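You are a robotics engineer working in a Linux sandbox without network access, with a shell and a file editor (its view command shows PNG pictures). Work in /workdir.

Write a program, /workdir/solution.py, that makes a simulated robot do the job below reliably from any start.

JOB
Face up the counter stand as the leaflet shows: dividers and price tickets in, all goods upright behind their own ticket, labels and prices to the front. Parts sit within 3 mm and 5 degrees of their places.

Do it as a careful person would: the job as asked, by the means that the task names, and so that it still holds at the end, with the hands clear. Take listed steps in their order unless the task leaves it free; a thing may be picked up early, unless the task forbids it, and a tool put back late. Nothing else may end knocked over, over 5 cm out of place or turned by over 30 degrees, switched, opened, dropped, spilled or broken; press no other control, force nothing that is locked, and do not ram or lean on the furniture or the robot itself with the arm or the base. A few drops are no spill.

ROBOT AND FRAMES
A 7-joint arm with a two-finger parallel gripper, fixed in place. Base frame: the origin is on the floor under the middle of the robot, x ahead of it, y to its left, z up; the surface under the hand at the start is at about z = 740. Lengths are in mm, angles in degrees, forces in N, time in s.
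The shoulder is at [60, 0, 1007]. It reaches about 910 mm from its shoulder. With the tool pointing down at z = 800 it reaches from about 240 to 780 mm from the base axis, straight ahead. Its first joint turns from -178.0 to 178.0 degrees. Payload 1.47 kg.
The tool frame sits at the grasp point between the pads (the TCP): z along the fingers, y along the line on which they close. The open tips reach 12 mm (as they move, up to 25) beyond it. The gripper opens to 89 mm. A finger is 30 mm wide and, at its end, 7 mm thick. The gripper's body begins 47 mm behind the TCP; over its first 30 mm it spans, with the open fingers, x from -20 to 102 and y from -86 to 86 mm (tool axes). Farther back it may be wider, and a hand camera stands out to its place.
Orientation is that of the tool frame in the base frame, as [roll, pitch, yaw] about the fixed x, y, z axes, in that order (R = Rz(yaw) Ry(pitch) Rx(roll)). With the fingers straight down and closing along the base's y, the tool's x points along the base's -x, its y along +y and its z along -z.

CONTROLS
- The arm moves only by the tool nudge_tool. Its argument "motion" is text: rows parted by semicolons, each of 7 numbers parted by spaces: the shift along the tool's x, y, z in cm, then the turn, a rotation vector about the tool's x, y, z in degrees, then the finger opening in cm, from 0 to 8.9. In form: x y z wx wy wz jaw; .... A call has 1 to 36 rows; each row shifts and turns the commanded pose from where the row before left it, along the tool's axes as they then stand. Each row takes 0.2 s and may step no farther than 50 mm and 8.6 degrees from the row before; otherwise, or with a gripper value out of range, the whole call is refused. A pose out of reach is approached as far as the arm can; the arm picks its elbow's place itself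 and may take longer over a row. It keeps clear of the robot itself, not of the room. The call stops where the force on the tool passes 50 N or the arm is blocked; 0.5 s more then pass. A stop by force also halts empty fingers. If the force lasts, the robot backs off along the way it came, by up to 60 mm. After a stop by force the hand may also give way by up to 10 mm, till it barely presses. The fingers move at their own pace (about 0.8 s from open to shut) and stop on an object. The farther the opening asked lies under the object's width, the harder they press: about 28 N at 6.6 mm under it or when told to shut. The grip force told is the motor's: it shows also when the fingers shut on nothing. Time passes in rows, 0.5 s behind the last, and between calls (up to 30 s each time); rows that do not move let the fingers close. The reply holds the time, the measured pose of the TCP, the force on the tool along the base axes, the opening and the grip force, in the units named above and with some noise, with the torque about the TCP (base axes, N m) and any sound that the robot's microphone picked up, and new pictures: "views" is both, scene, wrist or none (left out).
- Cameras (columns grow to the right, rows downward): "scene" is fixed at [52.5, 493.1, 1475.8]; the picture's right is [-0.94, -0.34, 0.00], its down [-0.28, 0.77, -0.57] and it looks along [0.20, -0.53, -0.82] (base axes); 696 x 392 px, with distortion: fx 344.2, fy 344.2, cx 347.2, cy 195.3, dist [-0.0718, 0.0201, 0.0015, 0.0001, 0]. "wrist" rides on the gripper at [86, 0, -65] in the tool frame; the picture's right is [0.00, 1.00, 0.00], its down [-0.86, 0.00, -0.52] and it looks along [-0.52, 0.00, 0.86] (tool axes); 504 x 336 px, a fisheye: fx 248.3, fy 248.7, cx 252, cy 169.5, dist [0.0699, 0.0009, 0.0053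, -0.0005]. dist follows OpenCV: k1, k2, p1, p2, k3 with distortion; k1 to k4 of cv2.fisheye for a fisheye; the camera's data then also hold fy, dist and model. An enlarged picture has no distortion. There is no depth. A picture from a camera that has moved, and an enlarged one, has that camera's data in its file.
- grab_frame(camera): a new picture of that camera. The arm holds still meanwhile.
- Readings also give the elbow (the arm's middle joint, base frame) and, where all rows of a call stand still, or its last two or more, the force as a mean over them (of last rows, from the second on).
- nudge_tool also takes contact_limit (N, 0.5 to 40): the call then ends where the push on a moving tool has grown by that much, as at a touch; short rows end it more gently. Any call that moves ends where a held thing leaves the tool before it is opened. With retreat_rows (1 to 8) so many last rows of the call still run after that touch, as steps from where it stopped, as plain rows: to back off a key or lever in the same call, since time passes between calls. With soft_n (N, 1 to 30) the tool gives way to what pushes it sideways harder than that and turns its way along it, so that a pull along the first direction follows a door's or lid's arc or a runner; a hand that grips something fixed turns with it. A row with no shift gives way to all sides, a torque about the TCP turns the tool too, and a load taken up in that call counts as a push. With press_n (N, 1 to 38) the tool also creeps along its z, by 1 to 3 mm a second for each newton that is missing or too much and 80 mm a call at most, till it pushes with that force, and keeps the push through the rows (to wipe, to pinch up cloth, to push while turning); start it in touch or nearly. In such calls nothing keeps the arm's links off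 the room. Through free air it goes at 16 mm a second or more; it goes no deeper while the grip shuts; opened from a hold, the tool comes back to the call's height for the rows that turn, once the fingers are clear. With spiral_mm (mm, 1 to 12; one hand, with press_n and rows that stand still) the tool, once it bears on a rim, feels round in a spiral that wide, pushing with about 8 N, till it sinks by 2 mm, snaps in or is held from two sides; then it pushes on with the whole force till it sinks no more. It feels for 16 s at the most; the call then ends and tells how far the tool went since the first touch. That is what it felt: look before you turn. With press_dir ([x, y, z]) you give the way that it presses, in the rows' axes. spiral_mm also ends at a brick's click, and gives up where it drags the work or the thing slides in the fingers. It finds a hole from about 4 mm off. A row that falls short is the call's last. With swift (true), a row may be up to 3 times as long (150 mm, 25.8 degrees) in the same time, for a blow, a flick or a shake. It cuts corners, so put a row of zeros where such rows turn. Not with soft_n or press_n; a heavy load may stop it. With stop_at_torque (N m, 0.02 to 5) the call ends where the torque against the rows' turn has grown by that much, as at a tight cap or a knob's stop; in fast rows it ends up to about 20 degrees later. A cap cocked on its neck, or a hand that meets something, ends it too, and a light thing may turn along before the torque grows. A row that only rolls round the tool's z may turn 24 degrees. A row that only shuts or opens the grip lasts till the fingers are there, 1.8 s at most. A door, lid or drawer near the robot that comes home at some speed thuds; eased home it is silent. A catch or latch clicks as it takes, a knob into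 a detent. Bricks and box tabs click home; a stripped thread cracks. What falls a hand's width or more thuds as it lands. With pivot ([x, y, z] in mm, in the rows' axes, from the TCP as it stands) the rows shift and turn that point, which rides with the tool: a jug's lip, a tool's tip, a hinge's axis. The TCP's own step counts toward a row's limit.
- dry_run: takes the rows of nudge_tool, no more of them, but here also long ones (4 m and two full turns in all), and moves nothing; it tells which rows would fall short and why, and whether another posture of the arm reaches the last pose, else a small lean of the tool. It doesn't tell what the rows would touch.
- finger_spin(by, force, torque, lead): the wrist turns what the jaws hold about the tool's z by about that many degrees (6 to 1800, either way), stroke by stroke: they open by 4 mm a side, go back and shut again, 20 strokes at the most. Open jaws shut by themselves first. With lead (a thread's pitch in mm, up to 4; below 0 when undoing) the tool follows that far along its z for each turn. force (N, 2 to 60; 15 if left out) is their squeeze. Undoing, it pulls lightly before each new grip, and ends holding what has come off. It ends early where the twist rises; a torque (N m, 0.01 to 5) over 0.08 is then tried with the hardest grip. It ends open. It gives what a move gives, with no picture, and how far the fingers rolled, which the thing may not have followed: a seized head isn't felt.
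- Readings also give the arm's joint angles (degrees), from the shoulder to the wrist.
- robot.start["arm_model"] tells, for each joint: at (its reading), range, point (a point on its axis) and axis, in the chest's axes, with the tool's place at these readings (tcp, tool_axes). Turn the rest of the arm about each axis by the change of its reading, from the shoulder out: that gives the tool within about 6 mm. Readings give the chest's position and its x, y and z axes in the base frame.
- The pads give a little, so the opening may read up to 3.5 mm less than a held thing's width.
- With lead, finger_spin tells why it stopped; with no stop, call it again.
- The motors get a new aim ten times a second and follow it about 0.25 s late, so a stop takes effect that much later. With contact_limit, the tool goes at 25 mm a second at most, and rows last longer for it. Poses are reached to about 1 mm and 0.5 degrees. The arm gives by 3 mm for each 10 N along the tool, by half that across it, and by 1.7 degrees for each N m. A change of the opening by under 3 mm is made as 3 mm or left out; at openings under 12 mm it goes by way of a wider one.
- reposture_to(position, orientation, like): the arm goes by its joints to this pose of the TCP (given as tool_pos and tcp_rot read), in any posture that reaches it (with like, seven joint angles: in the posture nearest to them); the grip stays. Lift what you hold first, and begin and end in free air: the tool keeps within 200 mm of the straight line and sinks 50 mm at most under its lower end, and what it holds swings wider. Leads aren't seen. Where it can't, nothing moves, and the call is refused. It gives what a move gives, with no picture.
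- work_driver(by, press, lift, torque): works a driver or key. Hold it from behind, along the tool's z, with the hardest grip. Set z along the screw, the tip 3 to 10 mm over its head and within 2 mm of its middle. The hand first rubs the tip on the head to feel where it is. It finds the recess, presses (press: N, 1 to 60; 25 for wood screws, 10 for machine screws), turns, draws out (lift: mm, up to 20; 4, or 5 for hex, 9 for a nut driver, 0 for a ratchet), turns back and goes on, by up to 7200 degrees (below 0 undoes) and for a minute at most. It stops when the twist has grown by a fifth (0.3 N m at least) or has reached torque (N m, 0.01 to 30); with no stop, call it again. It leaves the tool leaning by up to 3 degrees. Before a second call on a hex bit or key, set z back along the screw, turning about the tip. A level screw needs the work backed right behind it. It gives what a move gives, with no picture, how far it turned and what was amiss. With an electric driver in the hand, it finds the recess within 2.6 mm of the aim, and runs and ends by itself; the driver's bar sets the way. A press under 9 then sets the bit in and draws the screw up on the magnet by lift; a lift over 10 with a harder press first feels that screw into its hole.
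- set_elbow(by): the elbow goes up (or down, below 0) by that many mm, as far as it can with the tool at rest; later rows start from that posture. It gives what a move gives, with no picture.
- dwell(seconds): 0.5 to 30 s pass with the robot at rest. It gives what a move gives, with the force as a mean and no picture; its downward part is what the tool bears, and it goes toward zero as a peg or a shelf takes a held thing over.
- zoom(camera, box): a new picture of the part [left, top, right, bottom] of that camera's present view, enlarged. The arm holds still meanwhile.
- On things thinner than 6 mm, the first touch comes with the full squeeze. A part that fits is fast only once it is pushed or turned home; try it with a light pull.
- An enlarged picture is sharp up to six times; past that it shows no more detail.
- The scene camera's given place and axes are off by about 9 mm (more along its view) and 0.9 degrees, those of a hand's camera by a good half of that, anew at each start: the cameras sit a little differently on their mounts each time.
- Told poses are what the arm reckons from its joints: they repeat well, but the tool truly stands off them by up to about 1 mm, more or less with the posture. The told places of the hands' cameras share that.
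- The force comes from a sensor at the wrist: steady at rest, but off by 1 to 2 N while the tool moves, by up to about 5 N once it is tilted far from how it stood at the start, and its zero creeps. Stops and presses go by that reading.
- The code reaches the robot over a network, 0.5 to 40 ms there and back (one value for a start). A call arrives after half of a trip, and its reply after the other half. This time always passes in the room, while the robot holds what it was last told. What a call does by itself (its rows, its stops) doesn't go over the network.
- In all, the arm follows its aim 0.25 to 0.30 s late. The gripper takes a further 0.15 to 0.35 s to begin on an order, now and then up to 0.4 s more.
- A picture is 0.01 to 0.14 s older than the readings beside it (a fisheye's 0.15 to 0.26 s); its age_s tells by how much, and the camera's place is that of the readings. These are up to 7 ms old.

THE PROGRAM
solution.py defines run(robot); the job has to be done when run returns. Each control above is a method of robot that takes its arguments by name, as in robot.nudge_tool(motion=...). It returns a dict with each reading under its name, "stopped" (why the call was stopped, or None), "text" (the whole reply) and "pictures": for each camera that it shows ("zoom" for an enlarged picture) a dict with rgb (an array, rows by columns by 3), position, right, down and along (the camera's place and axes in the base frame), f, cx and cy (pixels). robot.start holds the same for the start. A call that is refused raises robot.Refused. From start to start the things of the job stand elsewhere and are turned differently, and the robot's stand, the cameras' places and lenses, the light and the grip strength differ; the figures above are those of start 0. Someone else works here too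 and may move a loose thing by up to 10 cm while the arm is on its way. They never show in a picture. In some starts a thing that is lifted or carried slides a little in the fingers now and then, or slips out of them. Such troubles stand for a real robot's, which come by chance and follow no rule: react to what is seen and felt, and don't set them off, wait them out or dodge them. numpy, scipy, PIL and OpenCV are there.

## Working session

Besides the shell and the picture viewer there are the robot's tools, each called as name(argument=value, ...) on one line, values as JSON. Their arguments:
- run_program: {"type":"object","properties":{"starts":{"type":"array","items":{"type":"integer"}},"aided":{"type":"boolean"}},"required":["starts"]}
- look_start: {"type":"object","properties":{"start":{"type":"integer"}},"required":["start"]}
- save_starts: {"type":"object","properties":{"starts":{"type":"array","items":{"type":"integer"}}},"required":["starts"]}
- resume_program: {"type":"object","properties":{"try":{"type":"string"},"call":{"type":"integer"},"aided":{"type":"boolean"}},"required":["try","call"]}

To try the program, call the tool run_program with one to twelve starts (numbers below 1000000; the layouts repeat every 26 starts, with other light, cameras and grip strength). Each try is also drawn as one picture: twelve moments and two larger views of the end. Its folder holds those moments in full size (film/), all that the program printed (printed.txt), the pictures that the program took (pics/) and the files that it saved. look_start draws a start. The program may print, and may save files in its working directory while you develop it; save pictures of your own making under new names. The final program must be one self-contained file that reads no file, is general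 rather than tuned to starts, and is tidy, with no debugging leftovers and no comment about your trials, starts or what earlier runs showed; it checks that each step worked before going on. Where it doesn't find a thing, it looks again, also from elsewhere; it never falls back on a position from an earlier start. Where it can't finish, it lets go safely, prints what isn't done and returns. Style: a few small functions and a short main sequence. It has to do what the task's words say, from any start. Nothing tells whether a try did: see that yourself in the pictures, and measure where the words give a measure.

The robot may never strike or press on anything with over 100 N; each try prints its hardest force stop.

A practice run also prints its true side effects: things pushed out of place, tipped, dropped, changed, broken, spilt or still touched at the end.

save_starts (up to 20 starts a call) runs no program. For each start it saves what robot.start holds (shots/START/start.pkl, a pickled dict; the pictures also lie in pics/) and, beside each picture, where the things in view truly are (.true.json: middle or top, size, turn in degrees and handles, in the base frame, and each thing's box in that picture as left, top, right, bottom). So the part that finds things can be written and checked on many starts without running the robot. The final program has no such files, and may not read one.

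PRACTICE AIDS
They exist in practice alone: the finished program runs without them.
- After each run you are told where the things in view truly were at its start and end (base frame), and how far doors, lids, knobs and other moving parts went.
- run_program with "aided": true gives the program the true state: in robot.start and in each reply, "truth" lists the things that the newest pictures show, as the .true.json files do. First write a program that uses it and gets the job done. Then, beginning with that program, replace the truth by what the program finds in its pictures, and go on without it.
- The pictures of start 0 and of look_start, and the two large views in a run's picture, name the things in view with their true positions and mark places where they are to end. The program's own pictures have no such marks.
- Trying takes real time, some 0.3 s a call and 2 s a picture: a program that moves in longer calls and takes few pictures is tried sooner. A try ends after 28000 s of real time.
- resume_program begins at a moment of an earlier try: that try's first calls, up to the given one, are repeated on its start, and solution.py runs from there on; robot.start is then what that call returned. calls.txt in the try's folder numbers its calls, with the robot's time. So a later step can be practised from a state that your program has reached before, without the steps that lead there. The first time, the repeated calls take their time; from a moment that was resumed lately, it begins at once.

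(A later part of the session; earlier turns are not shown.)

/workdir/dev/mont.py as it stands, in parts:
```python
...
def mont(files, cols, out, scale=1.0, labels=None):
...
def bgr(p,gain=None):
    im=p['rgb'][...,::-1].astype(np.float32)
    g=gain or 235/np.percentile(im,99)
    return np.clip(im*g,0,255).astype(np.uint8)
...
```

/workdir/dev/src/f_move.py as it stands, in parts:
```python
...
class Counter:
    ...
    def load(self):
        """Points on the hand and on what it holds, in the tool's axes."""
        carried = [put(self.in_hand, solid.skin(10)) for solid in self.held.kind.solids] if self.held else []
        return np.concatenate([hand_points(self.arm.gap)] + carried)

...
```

```bash
cd /workdir; cat dev/src/c_arm.py dev/src/d_kinds.py
```

```text
# ---------------------------------------------------------------- the arm

OPEN = 89.0
HAND_BODY = [Solid(np.r_[grid((-22, 22), (-53, 53), [-47]), grid((-36, 36), (-53, 53), (-90, -150))]),
             box((-62, -30), (-25, 25), (-133, -82)),
             lathe([(50, -150), (50, -300)]),
             Solid(np.r_[grid((77, 102), (-15, 15), [-52]), grid((75, 118), (-15, 15), (-75, -110))]),
             box((30, 90), (-6, 6), (-150, -95))]


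class Trouble(Exception):
    """A step did not work out; the job goes on from a new look at things."""


def tip_reach(gap):
    """How far the finger tips reach beyond the TCP at this opening."""
    return np.sqrt(55 ** 2 - (gap / 2 - 10) ** 2) - 29.8


@functools.cache
def fingers(gap):
    """The fingers and their links at an opening, in the tool's axes."""
    pad, tip = gap / 2, tip_reach(gap)
    elbow = (53 + 0.4 * gap, -36 - 0.0042 * gap ** 2)
    outlines = [(15.5, [(pad, tip), (pad + 7, tip), (pad + 7, tip - 40), (pad, tip - 40)]),
                (12, [(pad + 7, tip - 8), (pad + 14, tip - 8), (pad + 17, tip - 55), (pad + 3, tip - 55)]),
                (15, [(pad + 17, tip - 44), elbow, (elbow[0], elbow[1] - 14), (20, -60), (pad + 3, tip - 44)])]
    return [slab((-half, half), [(side * y, z) for y, z in outline]) for half, outline in outlines for side in (1, -1)]


@functools.cache
def hand_points(gap):
    return np.concatenate([s.skin(7) for s in fingers(gap)] + [s.skin(16) for s in HAND_BODY])


def hand_pose(position, camera_side, lean=0.0):
    """The fingers point down, the camera is toward the heading `camera_side`, and the hand leans that way."""
    return flat(*position, camera_side) @ turn(X, 180) @ turn(Y, -lean)


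def look_pose(target, camera_side, lean, distance):
    """The tool's pose that has the camera look at a point, over the fingers, from a distance."""
    pose = hand_pose((0, 0, 0), camera_side, lean)
    return frame(target - put(pose @ CAMERA, unit((0, -0.12, 1)) * distance)) @ pose


class Kinematics:
    """Forward and inverse kinematics for many postures at once; angles in degrees."""

    def __init__(self, start):
        model, chest = start["arm_model"], np.array(start["chest axes"])
        self.rest, self.limits = np.array(model["at"]), np.array(model["range"])
        self.points = np.array(model["point"]) @ chest + start["chest position"]
        self.axes = unit(np.array(model["axis"]) @ chest)
        self.tool = measured_pose(start)
        self.shoulder = self.points[1]

    def forward(self, joints):
        """The tool's poses, and a point on each joint's axis with its direction."""
        pose = np.tile(np.eye(4), (len(joints), 1, 1))
        points, axes = [], []
        for point, axis, angle in zip(self.points, self.axes, np.radians(joints - self.rest).T):
            points.append(pose[:, :3, :3] @ point + pose[:, :3, 3])
            axes.append(pose[:, :3, :3] @ axis)
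            link = np.tile(np.eye(4), (len(joints), 1, 1))
            link[:, :3, :3] = Rotation.from_rotvec(np.outer(angle, axis)).as_matrix()
            link[:, :3, 3] = point - link[:, :3, :3] @ point
            pose = pose @ link
        return pose @ self.tool, np.stack(points, 1), np.stack(axes, 1)

    def solve(self, goals, near=None):
        """Elbow-up postures for the goals (reached from `near`, if given), and which of them are usable."""
        goals = np.asarray(goals).reshape(-1, 4, 4)
        joints = np.tile([0.0, 10, 0, 100, 0, 70, 0], (len(goals), 1))
        joints[:, 0] = heading((goals[:, :3, 3] - self.shoulder).T)
        joints[:, 6] = wrap(joints[:, 0] - heading(goals[:, :3, 1].T) - 90)
        if near is not None:
            joints[:] = near
        for count in range(36):
            poses, points, axes = self.forward(joints)
            twist = Rotation.from_matrix(goals[:, :3, :3] @ poses[:, :3, :3].transpose(0, 2, 1)).as_rotvec()
            miss = np.c_[(goals[:, :3, 3] - poses[:, :3, 3]) / 300, twist]
            slopes = np.concatenate([np.cross(axes, poses[:, None, :3, 3] - points) / 300, axes], 2)
            liking = np.zeros_like(joints)
            if near is None and count < 30:
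                liking[:, 2] = -0.25 * joints[:, 2]
                liking[:, 6] = -2.0 * (count > 8) * (joints[:, 6] - np.clip(joints[:, 6], -150, 150))
            wanted = miss - np.einsum("nji,nj->ni", slopes, np.radians(liking))
            gain = np.linalg.solve(slopes.transpose(0, 2, 1) @ slopes + 1e-3 * np.eye(6), wanted[..., None])
            step = liking + np.degrees(slopes @ gain)[..., 0]
            joints += step * np.minimum(1, 25 / (np.abs(step).max(1, keepdims=True) + 1e-9))
            joints[:, 3] = np.maximum(joints[:, 3], 30)
            if near is None:
                joints[:, 6] = wrap(joints[:, 6])
        free = ((joints > self.limits[:, 0] + 3) & (joints < self.limits[:, 1] - 3)).all(1)
        return joints, free & (np.abs(miss).max(1) < 2e-3) & (joints[:, 3] > 36) & (np.abs(joints[:, 5]) > 12)


def strain(joints):
    """How awkward postures are: a swung-out elbow, a stretched arm, or a wrist near its stops."""
    return (np.abs(joints[:, 2]) / 30 + np.maximum(np.abs(joints[:, 6]) - 150, 0) / 15
            + np.maximum(55 - joints[:, 3], 0) / 12 + np.maximum(joints[:, 3] - 155, 0) / 10
            + np.maximum(30 - joints[:, 5], 0) / 10 + np.maximum(np.abs(joints[:, 4]) - 90, 0) / 30)


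def measured_pose(reading):
    return frame(reading["tool_pos"], Rotation.from_euler("xyz", reading["tcp_rot"], degrees=True).as_matrix())


class Arm:
    """Moves the tool and takes pictures."""

    def __init__(self, robot):
        self.robot, self.reading = robot, robot.start
        self.kinematics = Kinematics(robot.start)
        self.aim = measured_pose(robot.start)
        self.jaw = OPEN
        self.mount = np.eye(4)
        self.wide = View(robot.start["pictures"]["wrist"], self.mount, self.gap)

    @property
    def pose(self):
        return measured_pose(self.reading)

    @property
    def gap(self):
        return round(self.reading["finger_gap"])

    @property
    def joints(self):
        return np.array(self.reading["joint angles"])

    @property
    def force(self):
        return np.array(self.reading["wrist_force"])

    def send(self, steps, **options):
        """Run steps (mm and degrees, in the tool's axes), then let the arm come to rest."""
        steps = list(steps) + [np.zeros(6)] * 2
        for first in range(0, len(steps), 36):
            rows = [np.r_[step[:3] / 10, step[3:], self.jaw / 10] for step in steps[first:first + 36]]
            motion = "; ".join(" ".join(f"{value:.4f}" for value in row) for row in rows)
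            self.reading = self.robot.nudge_tool(motion=motion, **options)
            if self.reading["stopped"]:
                self.aim = self.pose
                return False
        return True

    def glide(self, goal, stride=25.0, **options):
        """Go straight to a pose, `stride` mm a row. Returns whether nothing stopped the move."""
        distance, angle = apart(self.aim, self.pose)
        start = self.aim if distance < 1.5 and angle < 0.8 else self.pose
        whole = step_between(start, goal)
        count = int(max(np.linalg.norm(whole[:3]) / stride, np.linalg.norm(whole[3:]) / 6)) + 1
        stations = [small(whole * k / count) for k in range(count + 1)]
        self.aim = goal
        return self.send([step_between(a, b) for a, b in itertools.pairwise(stations)], **options)

    def set_jaw(self, opening):
        self.jaw = float(np.clip(opening, 0, OPEN))
        self.send([np.zeros(6)] * (3 + int(abs(self.jaw - self.gap) / 25)))

    def swing(self, joints):
        """Go by the joints to a posture, in legs short enough to be taken directly."""
        start = self.joints
        legs = int(np.abs(joints - start)[[0, 1, 2, 3, 4, 5]].max() / 50) + 1
        for posture in np.linspace(start, joints, legs + 1)[1:]:
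            goal = self.kinematics.forward(posture[None])[0][0]
            try:
                self.reading = self.robot.reposture_to(
                    position=goal[:3, 3].tolist(), like=posture.tolist(),
                    orientation=Rotation.from_matrix(goal[:3, :3]).as_euler("xyz", degrees=True).tolist())
            except self.robot.Refused as refusal:
                raise Trouble(f"the arm refused a move: {refusal}")
            self.aim = self.pose
            if self.reading["stopped"]:
                raise Trouble(f"a move was stopped: {self.reading['stopped']}")

    def snap(self, points=None):
        """A picture of the whole view, or an enlarged one of the part that holds these points."""
        if points is None:
            return View(self.robot.grab_frame(camera="wrist")["pictures"]["wrist"], self.mount, self.gap)
        pixels = self.wide.pixels(points, self.pose @ CAMERA @ self.mount)
        size = self.wide.size
        low, high = np.clip(pixels.min(0) - 6, 0, size - 40), np.clip(pixels.max(0) + 6, 40, size)
        corners = np.r_[low, np.maximum(high, low + 40)].astype(int).tolist()
        return View(self.robot.zoom(camera="wrist", box=corners)["pictures"]["zoom"], self.mount, self.gap)
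# ---------------------------------------------------------------- the things of the job
# Each stands on its origin with z up. Goods and the stand have their front toward -y; plates are thin along x.

TABLE = 740.0
WHITE = np.log([235.0, 235, 235])


def chroma(colour):
    """A log colour without its brightness."""
    return colour - colour.mean(-1, keepdims=True)


def grip_at(tip, camera_side, lean, width):
    """The tool's pose that has the finger tips at this point when they are shut on this width."""
    return hand_pose(tip, camera_side, lean) @ frame(-tip_reach(width) * Z)


class Stand:
    name, colour, middle = "stand", np.log([40.0, 115, 75]), 55 * Z
    rests, turns, marks = [frame()], [0], grid((-60, 60), [40], [30])
    solids = [box((-140, 140), (-80, 80), (0, 6)), box((-140, 140), (-80, -68), (0, 13)),
              box((-140, 140), (-68, -64), (0, 23)), box((-140, 140), (76, 80), (0, 124.5)),
              *[slab((side * 136.3, side * 139.7), [(-64, 0), (-64, 30), (16, 86), (76, 86), (76, 0)])
                for side in (1, -1)],
              *[box((x - 31.2, x + 31.2), (6.3, 76), (0, 54)) for x in (-102, -34, 34, 102)]]
    faces = np.c_[grid(range(-130, 131, 10), [75.9], (62, 75, 88)), np.tile(-Y, (81, 1))]

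    def __init__(self):
        green = WHITE - self.colour
        rows = [edge((0, 75.8, 93.3), (134, 75.8, 93.3), -Z, green),
                edge((0, 75.8, 122.8), (134, 75.8, 122.8), Z, green),
                edge((135.9, 75.8, 95), (135.9, 75.8, 121), X, green),
                edge((0, -67.8, 23.15), (134, -67.8, 23.15), Y + Z, LIGHTER),
                edge((0, -63.8, 23.15), (134, -63.8, 23.15), Z - Y, LIGHTER),
                edge((0, -80.5, 15.7), (138, -80.5, 15.7), Y + Z, ANY),
                edge((0, 80, 125), (138, 80, 125), Z - Y, LIGHTER)]
        for x, side in ((2.4, 1), (65.6, -1), (70.4, 1)):
            rows += [edge((x, 9, 54.65), (x, 72, 54.65), side * X + Z, LIGHTER),
                     edge((x, 6, 16), (x, 6, 50), side * X, LIGHTER)]
        for x in (34, 102):
            rows += [edge((x - 26, 6, 56.6), (x + 26, 6, 56.6), Y + Z, ANY),
                     edge((x - 24, -71.7, 14), (x + 24, -71.7, 14), Y + Z, LIGHTER),
                     edge((x - 24, -76.05, 14), (x + 24, -76.05, 14), Z - Y, LIGHTER)]
        for x, side in ((140.05, -1), (136.4, 1)):
            rows += [edge((x, 20, 86.4), (x, 72, 86.4), side * X + Z, LIGHTER),
                     edge((x, -60, 33.7), (x, 12, 83.55), side * X + Z, LIGHTER)]
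        self.rows = mirrored(np.concatenate(rows))

    def edges(self, eye, printed):
        return self.rows

    def pattern(self, rest):
        """Points in the thing, points just beside them outside of it, and which of the first are coloured."""
        header = grid(np.linspace(-128, 128, 9), [75.8], (100, 116))
        ends = grid((-128, 128), [75.8], (100, 108, 116))
        return (np.r_[header, ends], np.r_[header + (header - (0, 75.8, 108)) * (0, 0, 2.5), ends * (1.15, 1, 1)],
                np.ones(24, bool))


class Part:
    """What dividers, tickets and goods share."""

    def pattern(self, rest):
        """Points in the thing, points just beside them outside of it, and which of the first are coloured."""
        up = rest[2, :3]
        solids = self.outlined[:1] if up[2] > 0.9 else self.outlined
        rims = [outline(solid, 3000 * up + self.middle + (9, 7, 5), ANY, False) for solid in solids]
        rims = [rows[(rows[:, 6:9] @ up > -0.1) & (np.abs(rows[:, 3:6] @ up) < 0.8)] for rows in rims]
        rims = [rows[::len(rows) // 16 + 1] for rows in rims]
        rows = np.concatenate(rims)
        outward = unit(rows[:, 6:9] - np.outer(rows[:, 6:9] @ up, up))
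        inner = rows[:, :3] - min(5, self.width / 2) * outward - 2 * up
        return inner, rows[:, :3] + self.margin * outward, np.arange(len(rows)) < len(rims[0])


class Plate(Part):
    """A divider, or a ticket with a white price field on its +x face."""
    rests, margin, marks = [frame(5 * Z)], 13, grid([0], (-20, 20), [28])

    def __init__(self, name, colour, width, corners, tips, way_in, price=None):
        self.name, self.colour, self.width, self.price = name, np.log(colour), width, price
        self.solids = self.outlined = [slab((-width / 2, width / 2), corners)]
        self.middle = self.solids[0].hull.points.mean(0)
        self.way_in = np.array(way_in, float)
        self.turns = (0, 180) if price else (0,)
        face = grid([width / 2], range(-24, 25, 2), range(15, 37, 2))
        self.faces = np.concatenate([np.c_[face, np.tile(X, (len(face), 1))] * (s, s, 1, s, s, 1) for s in (1, -1)])
        self.grips = [(grip_at((0, y, z), side, lean, width), width, abs(lean) / 12 + k / 2)
                      for k, (y, z) in enumerate(tips) for side in (90, -90) for lean in range(-30, 31, 10)]

    def paint(self, points):
        half, low, high = self.price
        field = (points[:, 0] > 0) & (np.abs(points[:, 1]) < half) & (points[:, 2] > low) & (points[:, 2] < high)
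        return np.where(field[:, None], 0.7 * WHITE + 0.3 * self.colour, self.colour)

    def edges(self, eye, printed):
        return outline(self.solids[0], eye, -chroma(self.colour))


class Good(Part):
    """A jar or a bottle: a coloured cap, a coloured label with a white field in front and a white label behind."""
    turns, margin = range(0, 360, 3), 6
    way_in = np.array([(0, 0, 15), (0, 0, 0)], float)

    def __init__(self, name, colour, filling, height, body, cap, labels):
        self.name, self.colour, self.filling, self.labels = name, np.log(colour), np.log(filling), labels
        self.radius, (cap_radius, cap_low, cap_high) = body[0][0], cap
        self.width, self.middle, self.marks = 2 * self.radius, height / 2 * Z, np.outer((0.4, 0.9), height * Z)
        self.solids = [lathe([(cap_radius, cap_low), (cap_radius, height)]), lathe(body)]
        self.outlined = [lathe([(cap_radius, cap_low), (cap_radius, cap_high)], 5), lathe(body, 5)]
        self.rests = [frame(3 * Z), frame((self.radius + 3) * Z) @ turn(Y, 90)]
        angle, z = grid(range(0, 360, 3), np.arange(labels[0][0] - 8, labels[0][1] + 5, 3)).T
        self.faces = np.c_[(self.radius + 0.3) * toward(angle) + np.outer(z, Z), toward(angle)]
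        self.grips = [(grip_at((height - 14) * Z, side, lean, 2 * cap_radius), 2 * cap_radius, abs(lean) / 10)
                      for side in range(0, 360, 15) for lean in (-32, -22, -11, 0, 11, 22, 32)]
        self.grips += [(grip_at(0.42 * height * Z - 5 * toward(side), side, lean, self.width), self.width, 5)
                       for side in range(0, 360, 10) for lean in (40, 50)]

    def paint(self, points):
        angle, z = wrap(heading(points.T) + 90), points[:, 2]
        colours = np.tile(self.filling, (len(points), 1))
        back_low, back_high = self.labels[2][:2]
        barcode = (back_low + 3, 0.6 * back_low + 0.4 * back_high, 28)
        for (low, high, half), middle, colour in zip(
                self.labels + [barcode], (0, 0, 180, 180),
                (self.colour, 0.75 * WHITE + 0.25 * self.colour, WHITE - 0.15, WHITE - 0.6)):
            colours[(np.abs(wrap(angle - middle)) < half) & (z > low) & (z < high)] = colour
        return colours

    def edges(self, eye, printed):
        body = outline(self.outlined[1], eye, ANY, False)
        rows = [outline(self.outlined[0], eye, -chroma(self.colour), False), body[np.abs(body[:, 5]) > 0.5]]
        changes = (-chroma(self.colour), self.colour - WHITE, DARKER)
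        for (low, high, half), middle, change in zip(self.labels, (-90, -90, 90), changes) if printed else ():
            angles = middle + np.arange(8 - half, half - 7, 5)
            border = [np.c_[(self.radius + 0.2) * toward(angles) + z * Z, toward(angles + 90),
                            np.tile(np.r_[side * Z, unit(change)], (len(angles), 1))]
                      for z, side in ((low, -1), (high, 1))]
            for side in (1, -1):
                foot = (self.radius + 0.2) * toward(middle + side * half)
                border.append(edge(foot + (low + 3) * Z, foot + (high - 3) * Z,
                                   toward(middle + side * (half + 90)), change))
            border = np.concatenate(border)
            rows.append(border[(unit(border[:, :2]) * unit(eye[:2] - border[:, :2])).sum(1) > 0.25])
        return np.concatenate(rows)


def bottle(name, colour, filling):
    return Good(name + " bottle", colour, filling, 150, [(23, 0), (23, 98), (12, 122)], (14.8, 128.2, 148.2),
                [(32.5, 89.8, 73), (51.4, 75.3, 58.3), (38.2, 79.2, 40.5)])


def jar(name, colour):
    return Good(name + " jar", colour, (190, 190, 190), 102, [(25, 0), (25, 80)], (25.6, 85.7, 100.3),
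                [(19.4, 75, 72), (37.5, 61.2, 58.4), (25.2, 65.1, 40.3)])


def ticket(name, colour):
    return Plate(name + " ticket", colour, 3, grid((-26, 26), (0, 38)), [(0, 23), (0, 27)],
                 [(0, 0, 16), (0, 0, 0)], price=(15.7, 10.7, 25.7))


TEAL, ORANGE, BLUE, RED = (45, 115, 130), (215, 145, 50), (70, 110, 210), (195, 70, 60)
STAND = Stand()
DIVIDER = Plate("divider", (105, 155, 115), 4, [(-69, 0), (69, 0), (69, 85), (10, 85), (-69, 30)], [(27, 63)],
                [(0, -3, 56), (0, -2, 21), (0, 0.3, 0)])
TICKETS = [ticket("soy sauce", TEAL), ticket("vinegar", ORANGE), ticket("sugar", BLUE), ticket("salt", RED)]
GOODS = [bottle("soy sauce", TEAL, (45, 45, 45)), bottle("vinegar", ORANGE, (95, 70, 45)),
         jar("sugar", BLUE), jar("salt", RED)]

# The leaflet's steps in their order: what goes where on the stand. In a row the low jars go in before the bottles.
Place = collections.namedtuple("Place", "name kind pose")
LANES = (-102, -34, 34, 102)
PLACES = ([Place(f"divider {k + 1}", DIVIDER, flat(x, 6, 6, 0)) for k, x in enumerate((-68, 0, 68))]
          + [Place(kind.name, kind, flat(x, -73.9, 6, -90)) for kind, x in zip(TICKETS, LANES)]
          + [Place(f"{row} {GOODS[k].name}", GOODS[k], flat(LANES[k], y, z, 0))
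             for row, y, z in (("back", 41, 56.5), ("front", -29, 6)) for k in (2, 3, 1, 0)])
```

```bash
cd /workdir; cat dev/src/e_find.py dev/src/f_move.py; cat dev/rec.py dev/dl.py dev/x7.py dev/m4.py dev/t_find.py dev/mont.py
```

```text
# ---------------------------------------------------------------- finding and measuring

class Thing:
    """A thing of the job and what is known of it."""

    def __init__(self, kind, pose):
        self.kind, self.pose = kind, pose
        self.faced = False
        self.held = False
        self.place = None

    @property
    def upright(self):
        return self.pose[2, 2] > 0.8

    @property
    def middle(self):
        return put(self.pose, self.kind.middle)

    @property
    def body(self):
        return self.pose, self.kind.solids


def in_sight(view, points, thing, pose, others):
    """Which of these points of a thing the picture shows."""
    points = put(pose, points)
    return (view.inside(view.pixels(points), 5) & ~hidden(points, view.eye, [(pose, thing.kind.solids)], -0.3)
            & ~hidden(points, view.eye, others, 0.5)
            & ~hidden(points, view.eye, [(view.tool, fingers(view.gap))], 0 if thing.held else 4))


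def edges_in_sight(thing, others, printed, view, pose):
    edges = thing.kind.edges(put(inverse(pose), view.eye), printed)
    if isinstance(thing.kind, Plate) and thing.upright and not thing.held:
        edges = edges[edges[:, 2] > 16]
    return edges[in_sight(view, edges[:, :3], thing, pose, others)]


def faces_in_sight(thing, view, others):
    faces = thing.kind.faces
    ray = unit(put(inverse(thing.pose), view.eye) - faces[:, :3])
    facing = (ray * faces[:, 3:]).sum(1) > np.maximum(0.45 * np.linalg.norm(ray[:, :2], axis=1), 0.15)
    return faces[facing & in_sight(view, faces[:, :3], thing, thing.pose, others), :3]


def read_print(thing, view, others):
    """Turn the thing about its axis so that its labels or its price lie as in the picture, if that is clear."""
    points, turns = faces_in_sight(thing, view, others), np.array(thing.kind.turns)
    if len(turns) < 2 or len(points) < 120:
        return
    seen = sample(view.log, view.pixels(put(thing.pose, points)))
    seen -= seen.mean(0)
    misfits = []
    for angle in turns:
        painted = thing.kind.paint(put(turn(Z, -angle), points))
        painted = painted - painted.mean(0)
        contrast = np.clip((seen * painted).sum() / ((painted ** 2).sum() + 1e-6), 0.35, 1.3)
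        rest = seen - contrast * painted
        misfits.append((rest ** 2).mean() + 3 * (chroma(rest) ** 2).mean())
    misfits = np.array(misfits)
    best = turns[misfits.argmin()]
    rival = misfits[np.abs(wrap(turns - best)) > 40].min()
    if rival > (1.5 if thing.faced and abs(wrap(best)) > 40 else 1.1) * misfits.min():
        thing.pose, thing.faced = thing.pose @ turn(Z, best), True


def fit(thing, views, others, axes, spread, printed):
    """Move the thing, within a spread along and about these axes, to where its edges are. Returns their support."""
    start = inverse(axes) @ thing.pose
    step, support = align(functools.partial(edges_in_sight, thing, others, printed), views,
                          lambda step: [axes @ small(step) @ start] * len(views), spread, 1.3 * max(spread[:3]))
    thing.pose = axes @ small(step) @ start
    return support


def measure_resting(thing, views, others, reach, read=True):
    """Measure a thing that rests within `reach` mm of where it is thought to be. Returns the support."""
    axes = flat(*thing.middle, heading(thing.pose[:3, 0 if thing.upright else 2]))
    support = fit(thing, views, others, axes, (reach, reach, 2.5, 0.01, 0.01, reach), False)
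    if read:
        read_print(thing, views[-1], others)
    if read and thing.faced and isinstance(thing.kind, Good):
        axes[:3, 3] = thing.middle
        support = fit(thing, views, others, axes, (1.5, 1.5, 2.5, 0.01 if thing.upright else 6, 0.01, 6), True)
    return support


def colour_map(view, kind, white, bodies):
    """For each pixel its colour and how much it stands out as the kind's; NaN on the bodies and the fingers."""
    wanted, shown = chroma(kind.colour), chroma(view.log - white)
    along = shown @ unit(wanted)
    aside = np.linalg.norm(shown - along[..., None] * unit(wanted), axis=2) / (0.3 * np.abs(along) + 0.03)
    around = cv2.medianBlur(np.clip(view.log * 45, 0, 255).astype(np.uint8), 2 * int(view.f[0] / 7) + 1) / 45
    like = (np.clip(2.5 * along / np.linalg.norm(wanted) - 0.5, 0, 1) / (1 + aside ** 4)
            * np.clip(np.linalg.norm(view.log - around, axis=2) / 0.25, 0, 1))
    mask = np.pad(np.zeros(view.size[::-1] - 2, np.uint8), 1, constant_values=1)
    for pose, solids in [(view.tool, fingers(view.gap))] + bodies:
        for solid in solids:
            pixels = view.pixels(put(pose, solid.skin(20)))
            if view.inside(pixels).any():
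                cv2.fillConvexPoly(mask, cv2.convexHull(np.clip(pixels, -4000, 4000).astype(np.int32)), 1)
    return np.where(cv2.dilate(mask, None)[..., None], np.nan, np.dstack([view.log, like])).astype(np.float32)


def known_mean(values, doubt):
    """The mean over the first and last axes of the values that are known, drawn toward zero where few are."""
    return np.nansum(values, (0, -1)) / (np.isfinite(values).sum((0, -1)) + doubt * values.shape[-1])


def likeness(maps, spots, inner, outer, coloured):
    """How well the pictures show a pattern, coloured within and different without, at each spot."""
    within, differs = np.full((2, len(maps), len(spots), len(inner)), np.nan)
    for k, (view, image) in enumerate(maps):
        near = view.inside(view.pixels(spots + inner.mean(0)), -40)
        inside, outside = (sample(image, view.pixels(spots[near, None] + points)) for points in (inner, outer))
        contrast = np.minimum(np.linalg.norm((inside - outside)[..., :3], axis=2) / 0.4, 1)
        within[k, near] = inside[..., 3]
        differs[k, near] = np.where(coloured, 1 - outside[..., 3] * (1 - 0.7 * contrast), contrast)
    return known_mean(within[..., coloured], 0.4) * known_mean(differs, 0.05) ** 2


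def guesses(kind, rests, maps):
    """Poses at which the pictures show the kind's colour in the kind's shape, with a score, the best first."""
    area = grid(np.arange(-300, 900, 4), np.arange(-700, 950, 4), [TABLE])
    scores, poses = [], []
    for rest in rests:
        inner, outer, coloured = kind.pattern(rest)
        inner, outer = put(rest, inner), put(rest, outer)
        key = inner[coloured].mean(0)
        shown = known_mean(np.array([sample(image, view.pixels(area + key[2] * Z))[:, 3:] for view, image in maps]), 0.4)
        order = np.argsort(-shown)[:4000]
        spots = area[order[shown[order] > 0.2]]
        for yaw in [0] if isinstance(kind, Good) and rest[2, 2] > 0.9 else range(0, 360, 8):
            turned = turn(Z, yaw) @ frame(-key * (1, 1, 0))
            scores.append(likeness(maps, spots, put(turned, inner), put(turned, outer), coloured))
            poses.append(np.tile(turned @ rest, (len(spots), 1, 1)))
            poses[-1][:, :3, 3] += spots
    scores, poses = np.concatenate(scores), np.concatenate(poses)
    marks = put_each(poses, kind.marks)
    while len(scores) and scores.max() > 0.08:
        best = scores.argmax()
        yield scores[best], poses[best]
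        scores[np.linalg.norm(marks - marks[best], axis=2).max(1) < 20] = 0


def find(kind, rests, count, views, white, known):
    """Up to `count` things of a kind that the pictures show besides the known things."""
    alike = [thing.body for thing in known if unit(chroma(thing.kind.colour)) @ unit(chroma(kind.colour)) > 0.93]
    maps = [(view, colour_map(view, kind, white, alike)) for view in views]
    found = []
    for score, pose in itertools.islice(guesses(kind, rests, maps), 5 + 3 * count):
        thing = Thing(kind, pose)
        support = measure_resting(thing, views, [other.body for other in known], 8, read=False)
        found.append((score * support ** 2, thing))
    things = []
    for merit, thing in sorted(found, key=lambda pair: -pair[0]):
        room = clearance(put(thing.pose, kind.marks)[None], [other.body for other in known + things])[0]
        if merit > FOUND and room > 5 and len(things) < count:
            things.append(thing)
    return things


FOUND = 0.1
# ---------------------------------------------------------------- moving among the things

CLUTTER = 150.0  # Things that are no part of the job are taken to be no higher than this above the counter.


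def raised(pose, height):
    return frame(height * Z) @ pose


class Counter:
    """What is known of the things on the counter, and safe moves among them."""

    def __init__(self, robot):
        self.arm = Arm(robot)
        self.things = []
        self.stand = None
        self.white = np.zeros(3)
        self.in_hand = None

    @property
    def held(self):
        return next((thing for thing in self.things if thing.held), None)

    def bodies(self, *apart_from):
        return [thing.body for thing in self.things if thing not in apart_from and not thing.held]

    def load(self):
        """Points on the hand and on what it holds, in the tool's axes."""
        carried = [put(self.in_hand, solid.skin(10)) for solid in self.held.kind.solids] if self.held else []
        return np.concatenate([hand_points(self.arm.gap)] + carried)

    def room(self, tools, points, floor):
        """For each pose of the tool, the least distance of its points from the things and from a floor."""
        points = put_each(np.asarray(tools), points)
        return np.minimum(clearance(points, self.bodies()), points[..., 2].min(1) - TABLE - floor)

    def hover(self, tool, least):
        """The pose at least so far above this one at which the hand and its load are well clear."""
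        poses = [raised(tool, height) for height in np.arange(least, 260, 10)]
        room = self.room(poses, self.load(), 20)
        return poses[np.minimum(room, 15).argmax()]

    def stations(self, joints):
        """Postures above this one, and drawn in toward the robot, that have everything over the clutter."""
        kinematics = self.arm.kinematics
        pose = kinematics.forward(joints[None])[0][0]
        rise = max(0, TABLE + CLUTTER + 25 - put(pose, self.load())[:, 2].min())
        inward = -toward(heading(pose[:3, 3] - kinematics.shoulder))
        shifts = [(rise + up) * Z + back * inward for back in (0, 50, 110) for up in (0, 50, 100)]
        postures, usable = kinematics.solve([frame(shift) @ pose for shift in shifts], joints)
        return sorted(zip(np.linalg.norm(shifts, axis=1)[usable], map(tuple, postures[usable])))

    def leg_room(self, start, end, floor):
        path = np.linspace(start, end, 3 + int(np.abs(np.subtract(end, start)) @ (4, 4, 2, 3, 2, 2, 1) / 10))
        return self.room(self.arm.kinematics.forward(path)[0], self.load()[::2], floor).min()

    def route(self, goal):
        """Postures that lead up, over everything and down to a posture."""
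        start = self.arm.joints
        ends = [[(length, via) for length, via in self.stations(end)
                 if self.leg_room(end, via, 0) > min(6, self.leg_room(end, end, 0) - 2)] for end in (start, goal)]
        pairs = sorted(itertools.product(*ends), key=lambda pair: pair[0][0] + pair[1][0])
        for needed in (14, 5):
            for (_, first), (_, second) in pairs:
                if self.leg_room(first, second, CLUTTER - 14) > needed:
                    return np.array([first, second, goal])
        raise Trouble("no clear way")

    def travel(self, goal):
        """Take the tool to a pose in free air."""
        arm = self.arm
        distance, angle = apart(arm.pose, goal)
        joints, usable = arm.kinematics.solve(goal, arm.joints)
        if (distance < 120 and angle < 25 and usable[0] and strain(joints)[0] < strain(arm.joints[None])[0] + 1
                and self.leg_room(arm.joints, joints[0], 0) > min(6, self.leg_room(arm.joints, arm.joints, 0) - 2)):
            if not arm.glide(goal):
                raise Trouble(f"a move was stopped: {arm.reading['stopped']}")
            return
        joints, usable = arm.kinematics.solve(goal)
        if not usable[0]:
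            raise Trouble("a pose is out of reach")
        route = self.route(joints[0])
        for posture, following in itertools.pairwise(route):
            if min(np.abs(posture - arm.joints).max(), np.abs(posture - following).max()) > 0.5:
                arm.swing(posture)
        arm.swing(route[-1])
        arm.send([])

    def go_and_look(self, target, side, distance, lean=0, subject=None):
        """Take the camera to where it sees a point from about this side, and the subject hidden the least."""
        options = grid(range(-180, 180, 15), (-35, -20, -8, 5, 18, 30), (0, 50))
        poses = np.array([look_pose(target, side + way, tilt, distance + more) for way, tilt, more in options])
        joints, usable = self.arm.kinematics.solve(poses)
        cost = np.abs(options - (0, lean, 0)) @ (1 / 20, 1 / 15, 1 / 30) + strain(joints)
        cost[~usable | (self.room(poses, self.load()[::3], CLUTTER - 10) < 25)] = np.inf
        if not np.isfinite(cost).any():
            raise Trouble("no place to look from")
        best = np.argsort(cost)[:min(25, np.isfinite(cost).sum())]
        if subject:
            points = put(subject.pose, subject.kind.faces[::9, :3])
            cost[best] += [6 * hidden(points, put(pose, CAMERA[:3, 3]), self.bodies(subject), 2).mean()
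                           for pose in poses[best]]
        self.travel(poses[best[cost[best].argmin()]])
import pickle, time, traceback
class Rec:
    """development wrapper: records pictures and truth"""
    def __init__(s,robot):
        s.r=robot; s.start=robot.start; s.Refused=robot.Refused; s.log=[]; s.last=robot.start; s.tag=''; s.n=0; s.truth={}; s.t0=time.time()
        s.note(robot.start)
    def note(s,r):
        if 'finger_gap' in r: s.last=r
        tr=r.get('truth')
        if tr is not None: tr=tr['things'] if isinstance(tr,dict) else tr; s.tr=tr
        for k,p in r.get('pictures',{}).items():
            p=dict(p); p.update(tag=s.tag,truth=tr,gap=s.last['finger_gap'],cam=k,call=s.n,clock=s.last['clock']); s.log.append(p)
    def __getattr__(s,name):
        f=getattr(s.r,name)
        def call(**kw):
            r=f(**kw); s.n+=1; s.note(r); return r
        return call
    def save(s):
        import cv2
        for p in s.log:
            if 'rgb' in p: p['jpg']=cv2.imencode('.png',p.pop('rgb'))[1]
        pickle.dump(s.log,open('log.pkl','wb'))
import glob,pickle,sys,os,time,json
for _f in sorted(glob.glob('/workdir/dev/src/*.py')):
    exec(compile(open(_f).read(),_f,'exec'))
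from mont import mont,load,bgr
np.set_printoptions(precision=2,suppress=True,linewidth=170)
def draw(v,P,col=(0,0,255),im=None,k=2):
    if im is None:
        im=np.clip(v.rgb[...,::-1]*235/np.percentile(v.rgb,99),0,255).astype(np.uint8)
        im=cv2.resize(im,None,fx=k,fy=k,interpolation=cv2.INTER_CUBIC)
    if len(P):
        uv=v.pixels(P) if P.shape[1]==3 else P
        for u in uv:
            if np.abs(u).max()<5000: cv2.circle(im,tuple(int(round(((c+.5)*k-.5)*16)) for c in u),18,col,-1,cv2.LINE_AA,4)
    return im
_vi=View.__init__
def _init(self,p,m,g): _vi(self,p,m,g); self.rgb=p['rgb'].astype(np.float32)
View.__init__=_init
def run(robot):
    robot=Rec(robot); c=Counter(robot); arm=c.arm; k=arm.kinematics
    for az in (-20,15,50,85):
        c.travel(hand_pose(k.shoulder*[1,1,0]+toward(az)*340+Z*1070,az,-40)); robot.tag='survey'; arm.snap()
    things=[]
    for p in robot.log:
        for t in p['truth'] or []:
            if not any(t['name']==u['name'] and np.linalg.norm(np.subtract(t['centre'],u['centre']))<10 for u in things): things.append(t)
    st=[t for t in things if 'stand' in t['name']][0]; S=flat(*st['centre'][:2],740,st['yaw'])
    for s,l in ((180,-20),(75,0),(25,12),(-25,-20),(-75,0)):
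        c.go_and_look(put(S,(0,0,55)),st['yaw']-90+s,290,l)
        robot.tag='cal'; arm.snap(put(S,grid((-145,145),(-85,85),(0,125))))
    m=np.mean([t['centre'] for t in things if 'ticket' not in t['name']],0); m[2]=770
    for s in (-140,140,0):
        c.go_and_look(m,heading(m-k.shoulder)+s,340,5); robot.tag='close'; arm.snap(m+180*toward(np.arange(0,360,30)))
    robot.save(); print(len(robot.log),arm.reading['clock'])
from dl import *
GREEN=np.array([1.,.45,.7])
def stand_edges():
    rows=[edge((0,75.8,93.3),(134,75.8,93.3),-Z,GREEN),edge((0,75.8,122.8),(134,75.8,122.8),Z,GREEN),edge((135.9,75.8,95),(135.9,75.8,121),X,GREEN),
      edge((8,6,56.6),(60,6,56.6),Y+Z,ANY),edge((76,6,56.6),(132,6,56.6),Y+Z,ANY),
      edge((0,-67.83,23.15),(134,-67.83,23.15),Y+Z,LIGHTER),edge((0,-63.78,23.15),(134,-63.78,23.15),Z-Y,LIGHTER),
      edge((0,-80.5,15.7),(138,-80.5,15.7),Y+Z,ANY),edge((0,80,125),(138,80,125),Z-Y,LIGHTER)]
    for c,s in ((0,1),(68,-1),(68,1)):
        rows+=[edge((c+s*2.4,9,54.65),(c+s*2.4,72,54.65),s*X+Z,LIGHTER),edge((c+s*2.4,6,16),(c+s*2.4,6,50),s*X,LIGHTER)]
    for c in (34,102):
        rows+=[edge((c-24,-71.71,14),(c+24,-71.71,14),Y+Z,LIGHTER),edge((c-24,-76.06,14),(c+24,-76.06,14),Z-Y,LIGHTER)]
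    for x,s in ((140.06,-1),(136.4,1)):
        rows+=[edge((x,20,86.4),(x,72,86.4),s*X+Z,LIGHTER),edge((x,-60,33.67),(x,12,83.56),s*X+Z,LIGHTER)]
    return mirrored(np.concatenate(rows))
SE=stand_edges()
solids=[box((-140,140),(-68,80),(0,6)),box((-140,140),(-80,-68),(0,13)),box((-140,140),(-68,-64),(0,23)),box((-140,140),(76,80),(0,124.5))]
solids+=[slab((s*136.3,s*139.7),[(-64,0),(-64,30),(16,86),(76,86),(76,0)]) for s in(1,-1)]
solids+=[box((a+2.8,b-2.8),(6.3,76),(0,54)) for a,b in((-140,-68),(-68,0),(0,68),(68,140))]
def sight(view,pose,E,own):
    P=put(pose,E[:,:3])
    return E[view.inside(view.pixels(P),5)&~hidden(P,view.eye,[(pose,own)],-0.2)&~hidden(P,view.eye,[(view.tool,fingers(round(view.gap)))],3)]
def tr(p,name,c=None):
    l=[t for t in p['truth'] if name in t['name']]
    return l[0] if c is None else min(l,key=lambda t:np.linalg.norm(np.subtract(t['centre'],c)))
def calib(L):
    V=[View(p,np.eye(4),89) for p in L if p['tag']=='cal']; t=tr([p for p in L if p['tag']=='cal'][0],'stand'); S=flat(*t['centre'][:2],740,t['yaw'])
    own=[]
    for v in V:
        x,sup=align(lambda v,p:sight(v,p,SE,solids),[v],lambda x:[S@small(x)],[10,10,5,.8,.8,2],12); own.append(S@small(x))
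    def poses(x): return [v.told@inverse(v.told@small(x[6:]))@S@small(x[:6]) for v in V]
    def miss(x): return np.r_[np.concatenate([step_between(a,b)*[1,1,.5,2,2,2] for a,b in zip(own,poses(x))]),x*[0,0,.5,9,9,0,.05,.05,.05,.3,.3,.3]]
    x0=optimize.least_squares(miss,np.zeros(12),loss='soft_l1').x
    x,sup=align(lambda v,p:sight(v,p,SE,solids),V,lambda x:poses(x0+x),[5,5,1,.1,.1,1,5,5,5,1,1,1],2)
    return small((x0+x)[6:]),x0,x0+x,sup
if __name__=='__main__':
  for s in (3,20,7):
    t=time.time(); L=load(12,s); M,x0,x,sup=calib(L); print(s,x0,x,sup,time.time()-t,sep='\n')
from dl import *
import m4
KINDS=[(STAND,1)]+[(k,2) for k in GOODS[::-1]]+[(DIVIDER,3)]+[(k,1) for k in TICKETS]
def truths(L):
    T=[]
    for p in L:
        for t in p['truth'] or []:
            if not any(t['name']==u['name'] and np.linalg.norm(np.subtract(t['centre'],u['centre']))<10 for u in T): T.append(t)
    return T
def match(kind,T):
    w=kind.name.split(); return [t for t in T if all(x in t['name'] for x in w)]
def centre(th):
    P=np.concatenate([s.hull.points for s in th.kind.solids]); return put(th.pose,(P.min(0)+P.max(0))/2)
def report(kind,n,V,T,white,known):
    t0=time.time()
    alike = [thing.body for thing in known if unit(chroma(thing.kind.colour)) @ unit(chroma(kind.colour)) > 0.93]
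    maps=[(v,colour_map(v,kind,white,alike)) for v in V]
    G=list(itertools.islice(guesses(kind,kind.rests[:1] if 'jar' in kind.name else kind.rests,maps),5+3*n)); t1=time.time(); s=''; best={}
    for sc,g in G:
        th=Thing(kind,g); sup=measure_resting(th,V,[k.body for k in known],8,read=False); tt=match(kind,T)
        d=[np.linalg.norm(centre(th)-t['centre']) for t in tt]; j=int(np.argmin(d))
        s+=f' {sc*100:.0f}/{sup*100:.0f}'+('' if th.upright else 'L')+(f'[{j}:{d[j]:.0f}]' if d[j]<15 else '')
        if d[j]<15 and sc*sup**2>best.get(j,(0,))[0]: best[j]=(sc*sup**2,th)
    known+=[b[1] for b in best.values()]
    print(f'{kind.name[:12]:12s} {t1-t0:.0f}+{time.time()-t1:.0f}s',s)
if __name__=='__main__':
  for s in map(int,sys.argv[1:]):
    L=load(13,s); M,_,x,sup=m4.calib(L); print('---',s,x,sup); T=truths(L); known=[]
    W=lambda *tags:[View(p,M,89) for p in L if p['tag'] in tags]
    white=np.zeros(3)
    for kind,n in KINDS:
        report(kind,n,W('close','cal') if isinstance(kind,Plate) else W('survey'),T,white,known)
        if kind is STAND:
            P=put(known[0].pose,np.r_[grid(range(-120,121,10),(20,40,60),[56]),grid(range(-120,121,10),(-40,-20),[6])])
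            white=chroma(np.median(np.concatenate([sample(v.log,v.pixels(P)) for v in W('cal')]),0)); print(white)
import cv2, numpy as np, sys
def mont(files, cols, out, scale=1.0, labels=None):
    ims=[cv2.imread(f) if isinstance(f,str) else f for f in files]
    h=max(i.shape[0] for i in ims); w=max(i.shape[1] for i in ims)
    rows=(len(ims)+cols-1)//cols
    M=np.zeros((rows*h,cols*w,3),np.uint8)
    for k,i in enumerate(ims):
        i=i.copy()
        if labels: cv2.putText(i,str(labels[k]),(5,20),0,0.7,(0,255,255),2)
        M[k//cols*h:k//cols*h+i.shape[0],k%cols*w:k%cols*w+i.shape[1]]=i
    if scale!=1: M=cv2.resize(M,None,fx=scale,fy=scale,interpolation=cv2.INTER_AREA if scale<1 else cv2.INTER_CUBIC)
    cv2.imwrite(out,M)
import pickle
def load(run): 
    import glob
    return pickle.load(open(glob.glob(f'/workdir/runs/{run:03d}_*/log.pkl')[0],'rb'))
def bgr(p,gain=None):
    im=p['rgb'][...,::-1].astype(np.float32)
    g=gain or 235/np.percentile(im,99)
    return np.clip(im*g,0,255).astype(np.uint8)
def load(run):
    import glob
    L=pickle.load(open(glob.glob(f'/workdir/runs/{run:03d}_*/log.pkl')[0],'rb'))
    for p in L:
        if 'jpg' in p: p['rgb']=cv2.imdecode(p.pop('jpg'),1)
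    return L
def load(run,start='*'):
    import glob
    L=pickle.load(open(sorted(glob.glob(f'/workdir/runs/{run:03d}_start{start}/log.pkl'))[0],'rb'))
    for p in L:
        if 'jpg' in p: p['rgb']=cv2.imdecode(p.pop('jpg'),1)
    return L
```

View /workdir/start0/pics/000_scene.png

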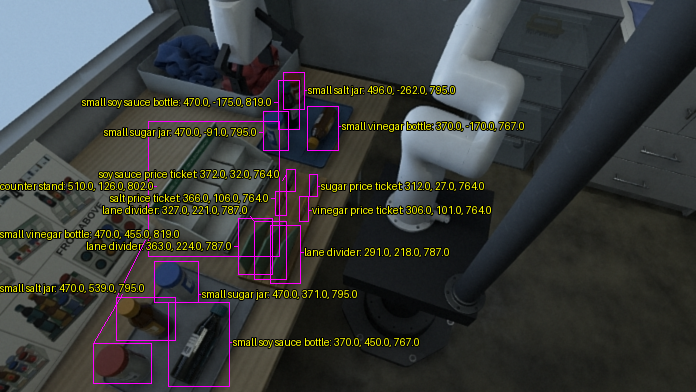

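```bash
cd /workdir/dev; cat > v1.py <<'E'
from dl import *
L=load(13,14)
print([(p['tag'],p['cam'],p['rgb'].shape) for p in L])
mont([bgr(p) for p in L if p['cam']!='scene'][1:13],4,'a.png',0.9)
E
python v1.py
```

```text
[('', 'scene', (392, 696, 3)), ('', 'wrist', (336, 504, 3)), ('survey', 'wrist', (336, 504, 3)), ('survey', 'wrist', (336, 504, 3)), ('survey', 'wrist', (336, 504, 3)), ('survey', 'wrist', (336, 504, 3)), ('cal', 'zoom', (504, 504, 3)), ('cal', 'zoom', (504, 504, 3)), ('cal', 'zoom', (504, 504, 3)), ('cal', 'zoom', (504, 504, 3)), ('cal', 'zoom', (504, 504, 3)), ('close', 'zoom', (504, 504, 3)), ('close', 'zoom', (504, 504, 3)), ('close', 'zoom', (504, 504, 3))]
```

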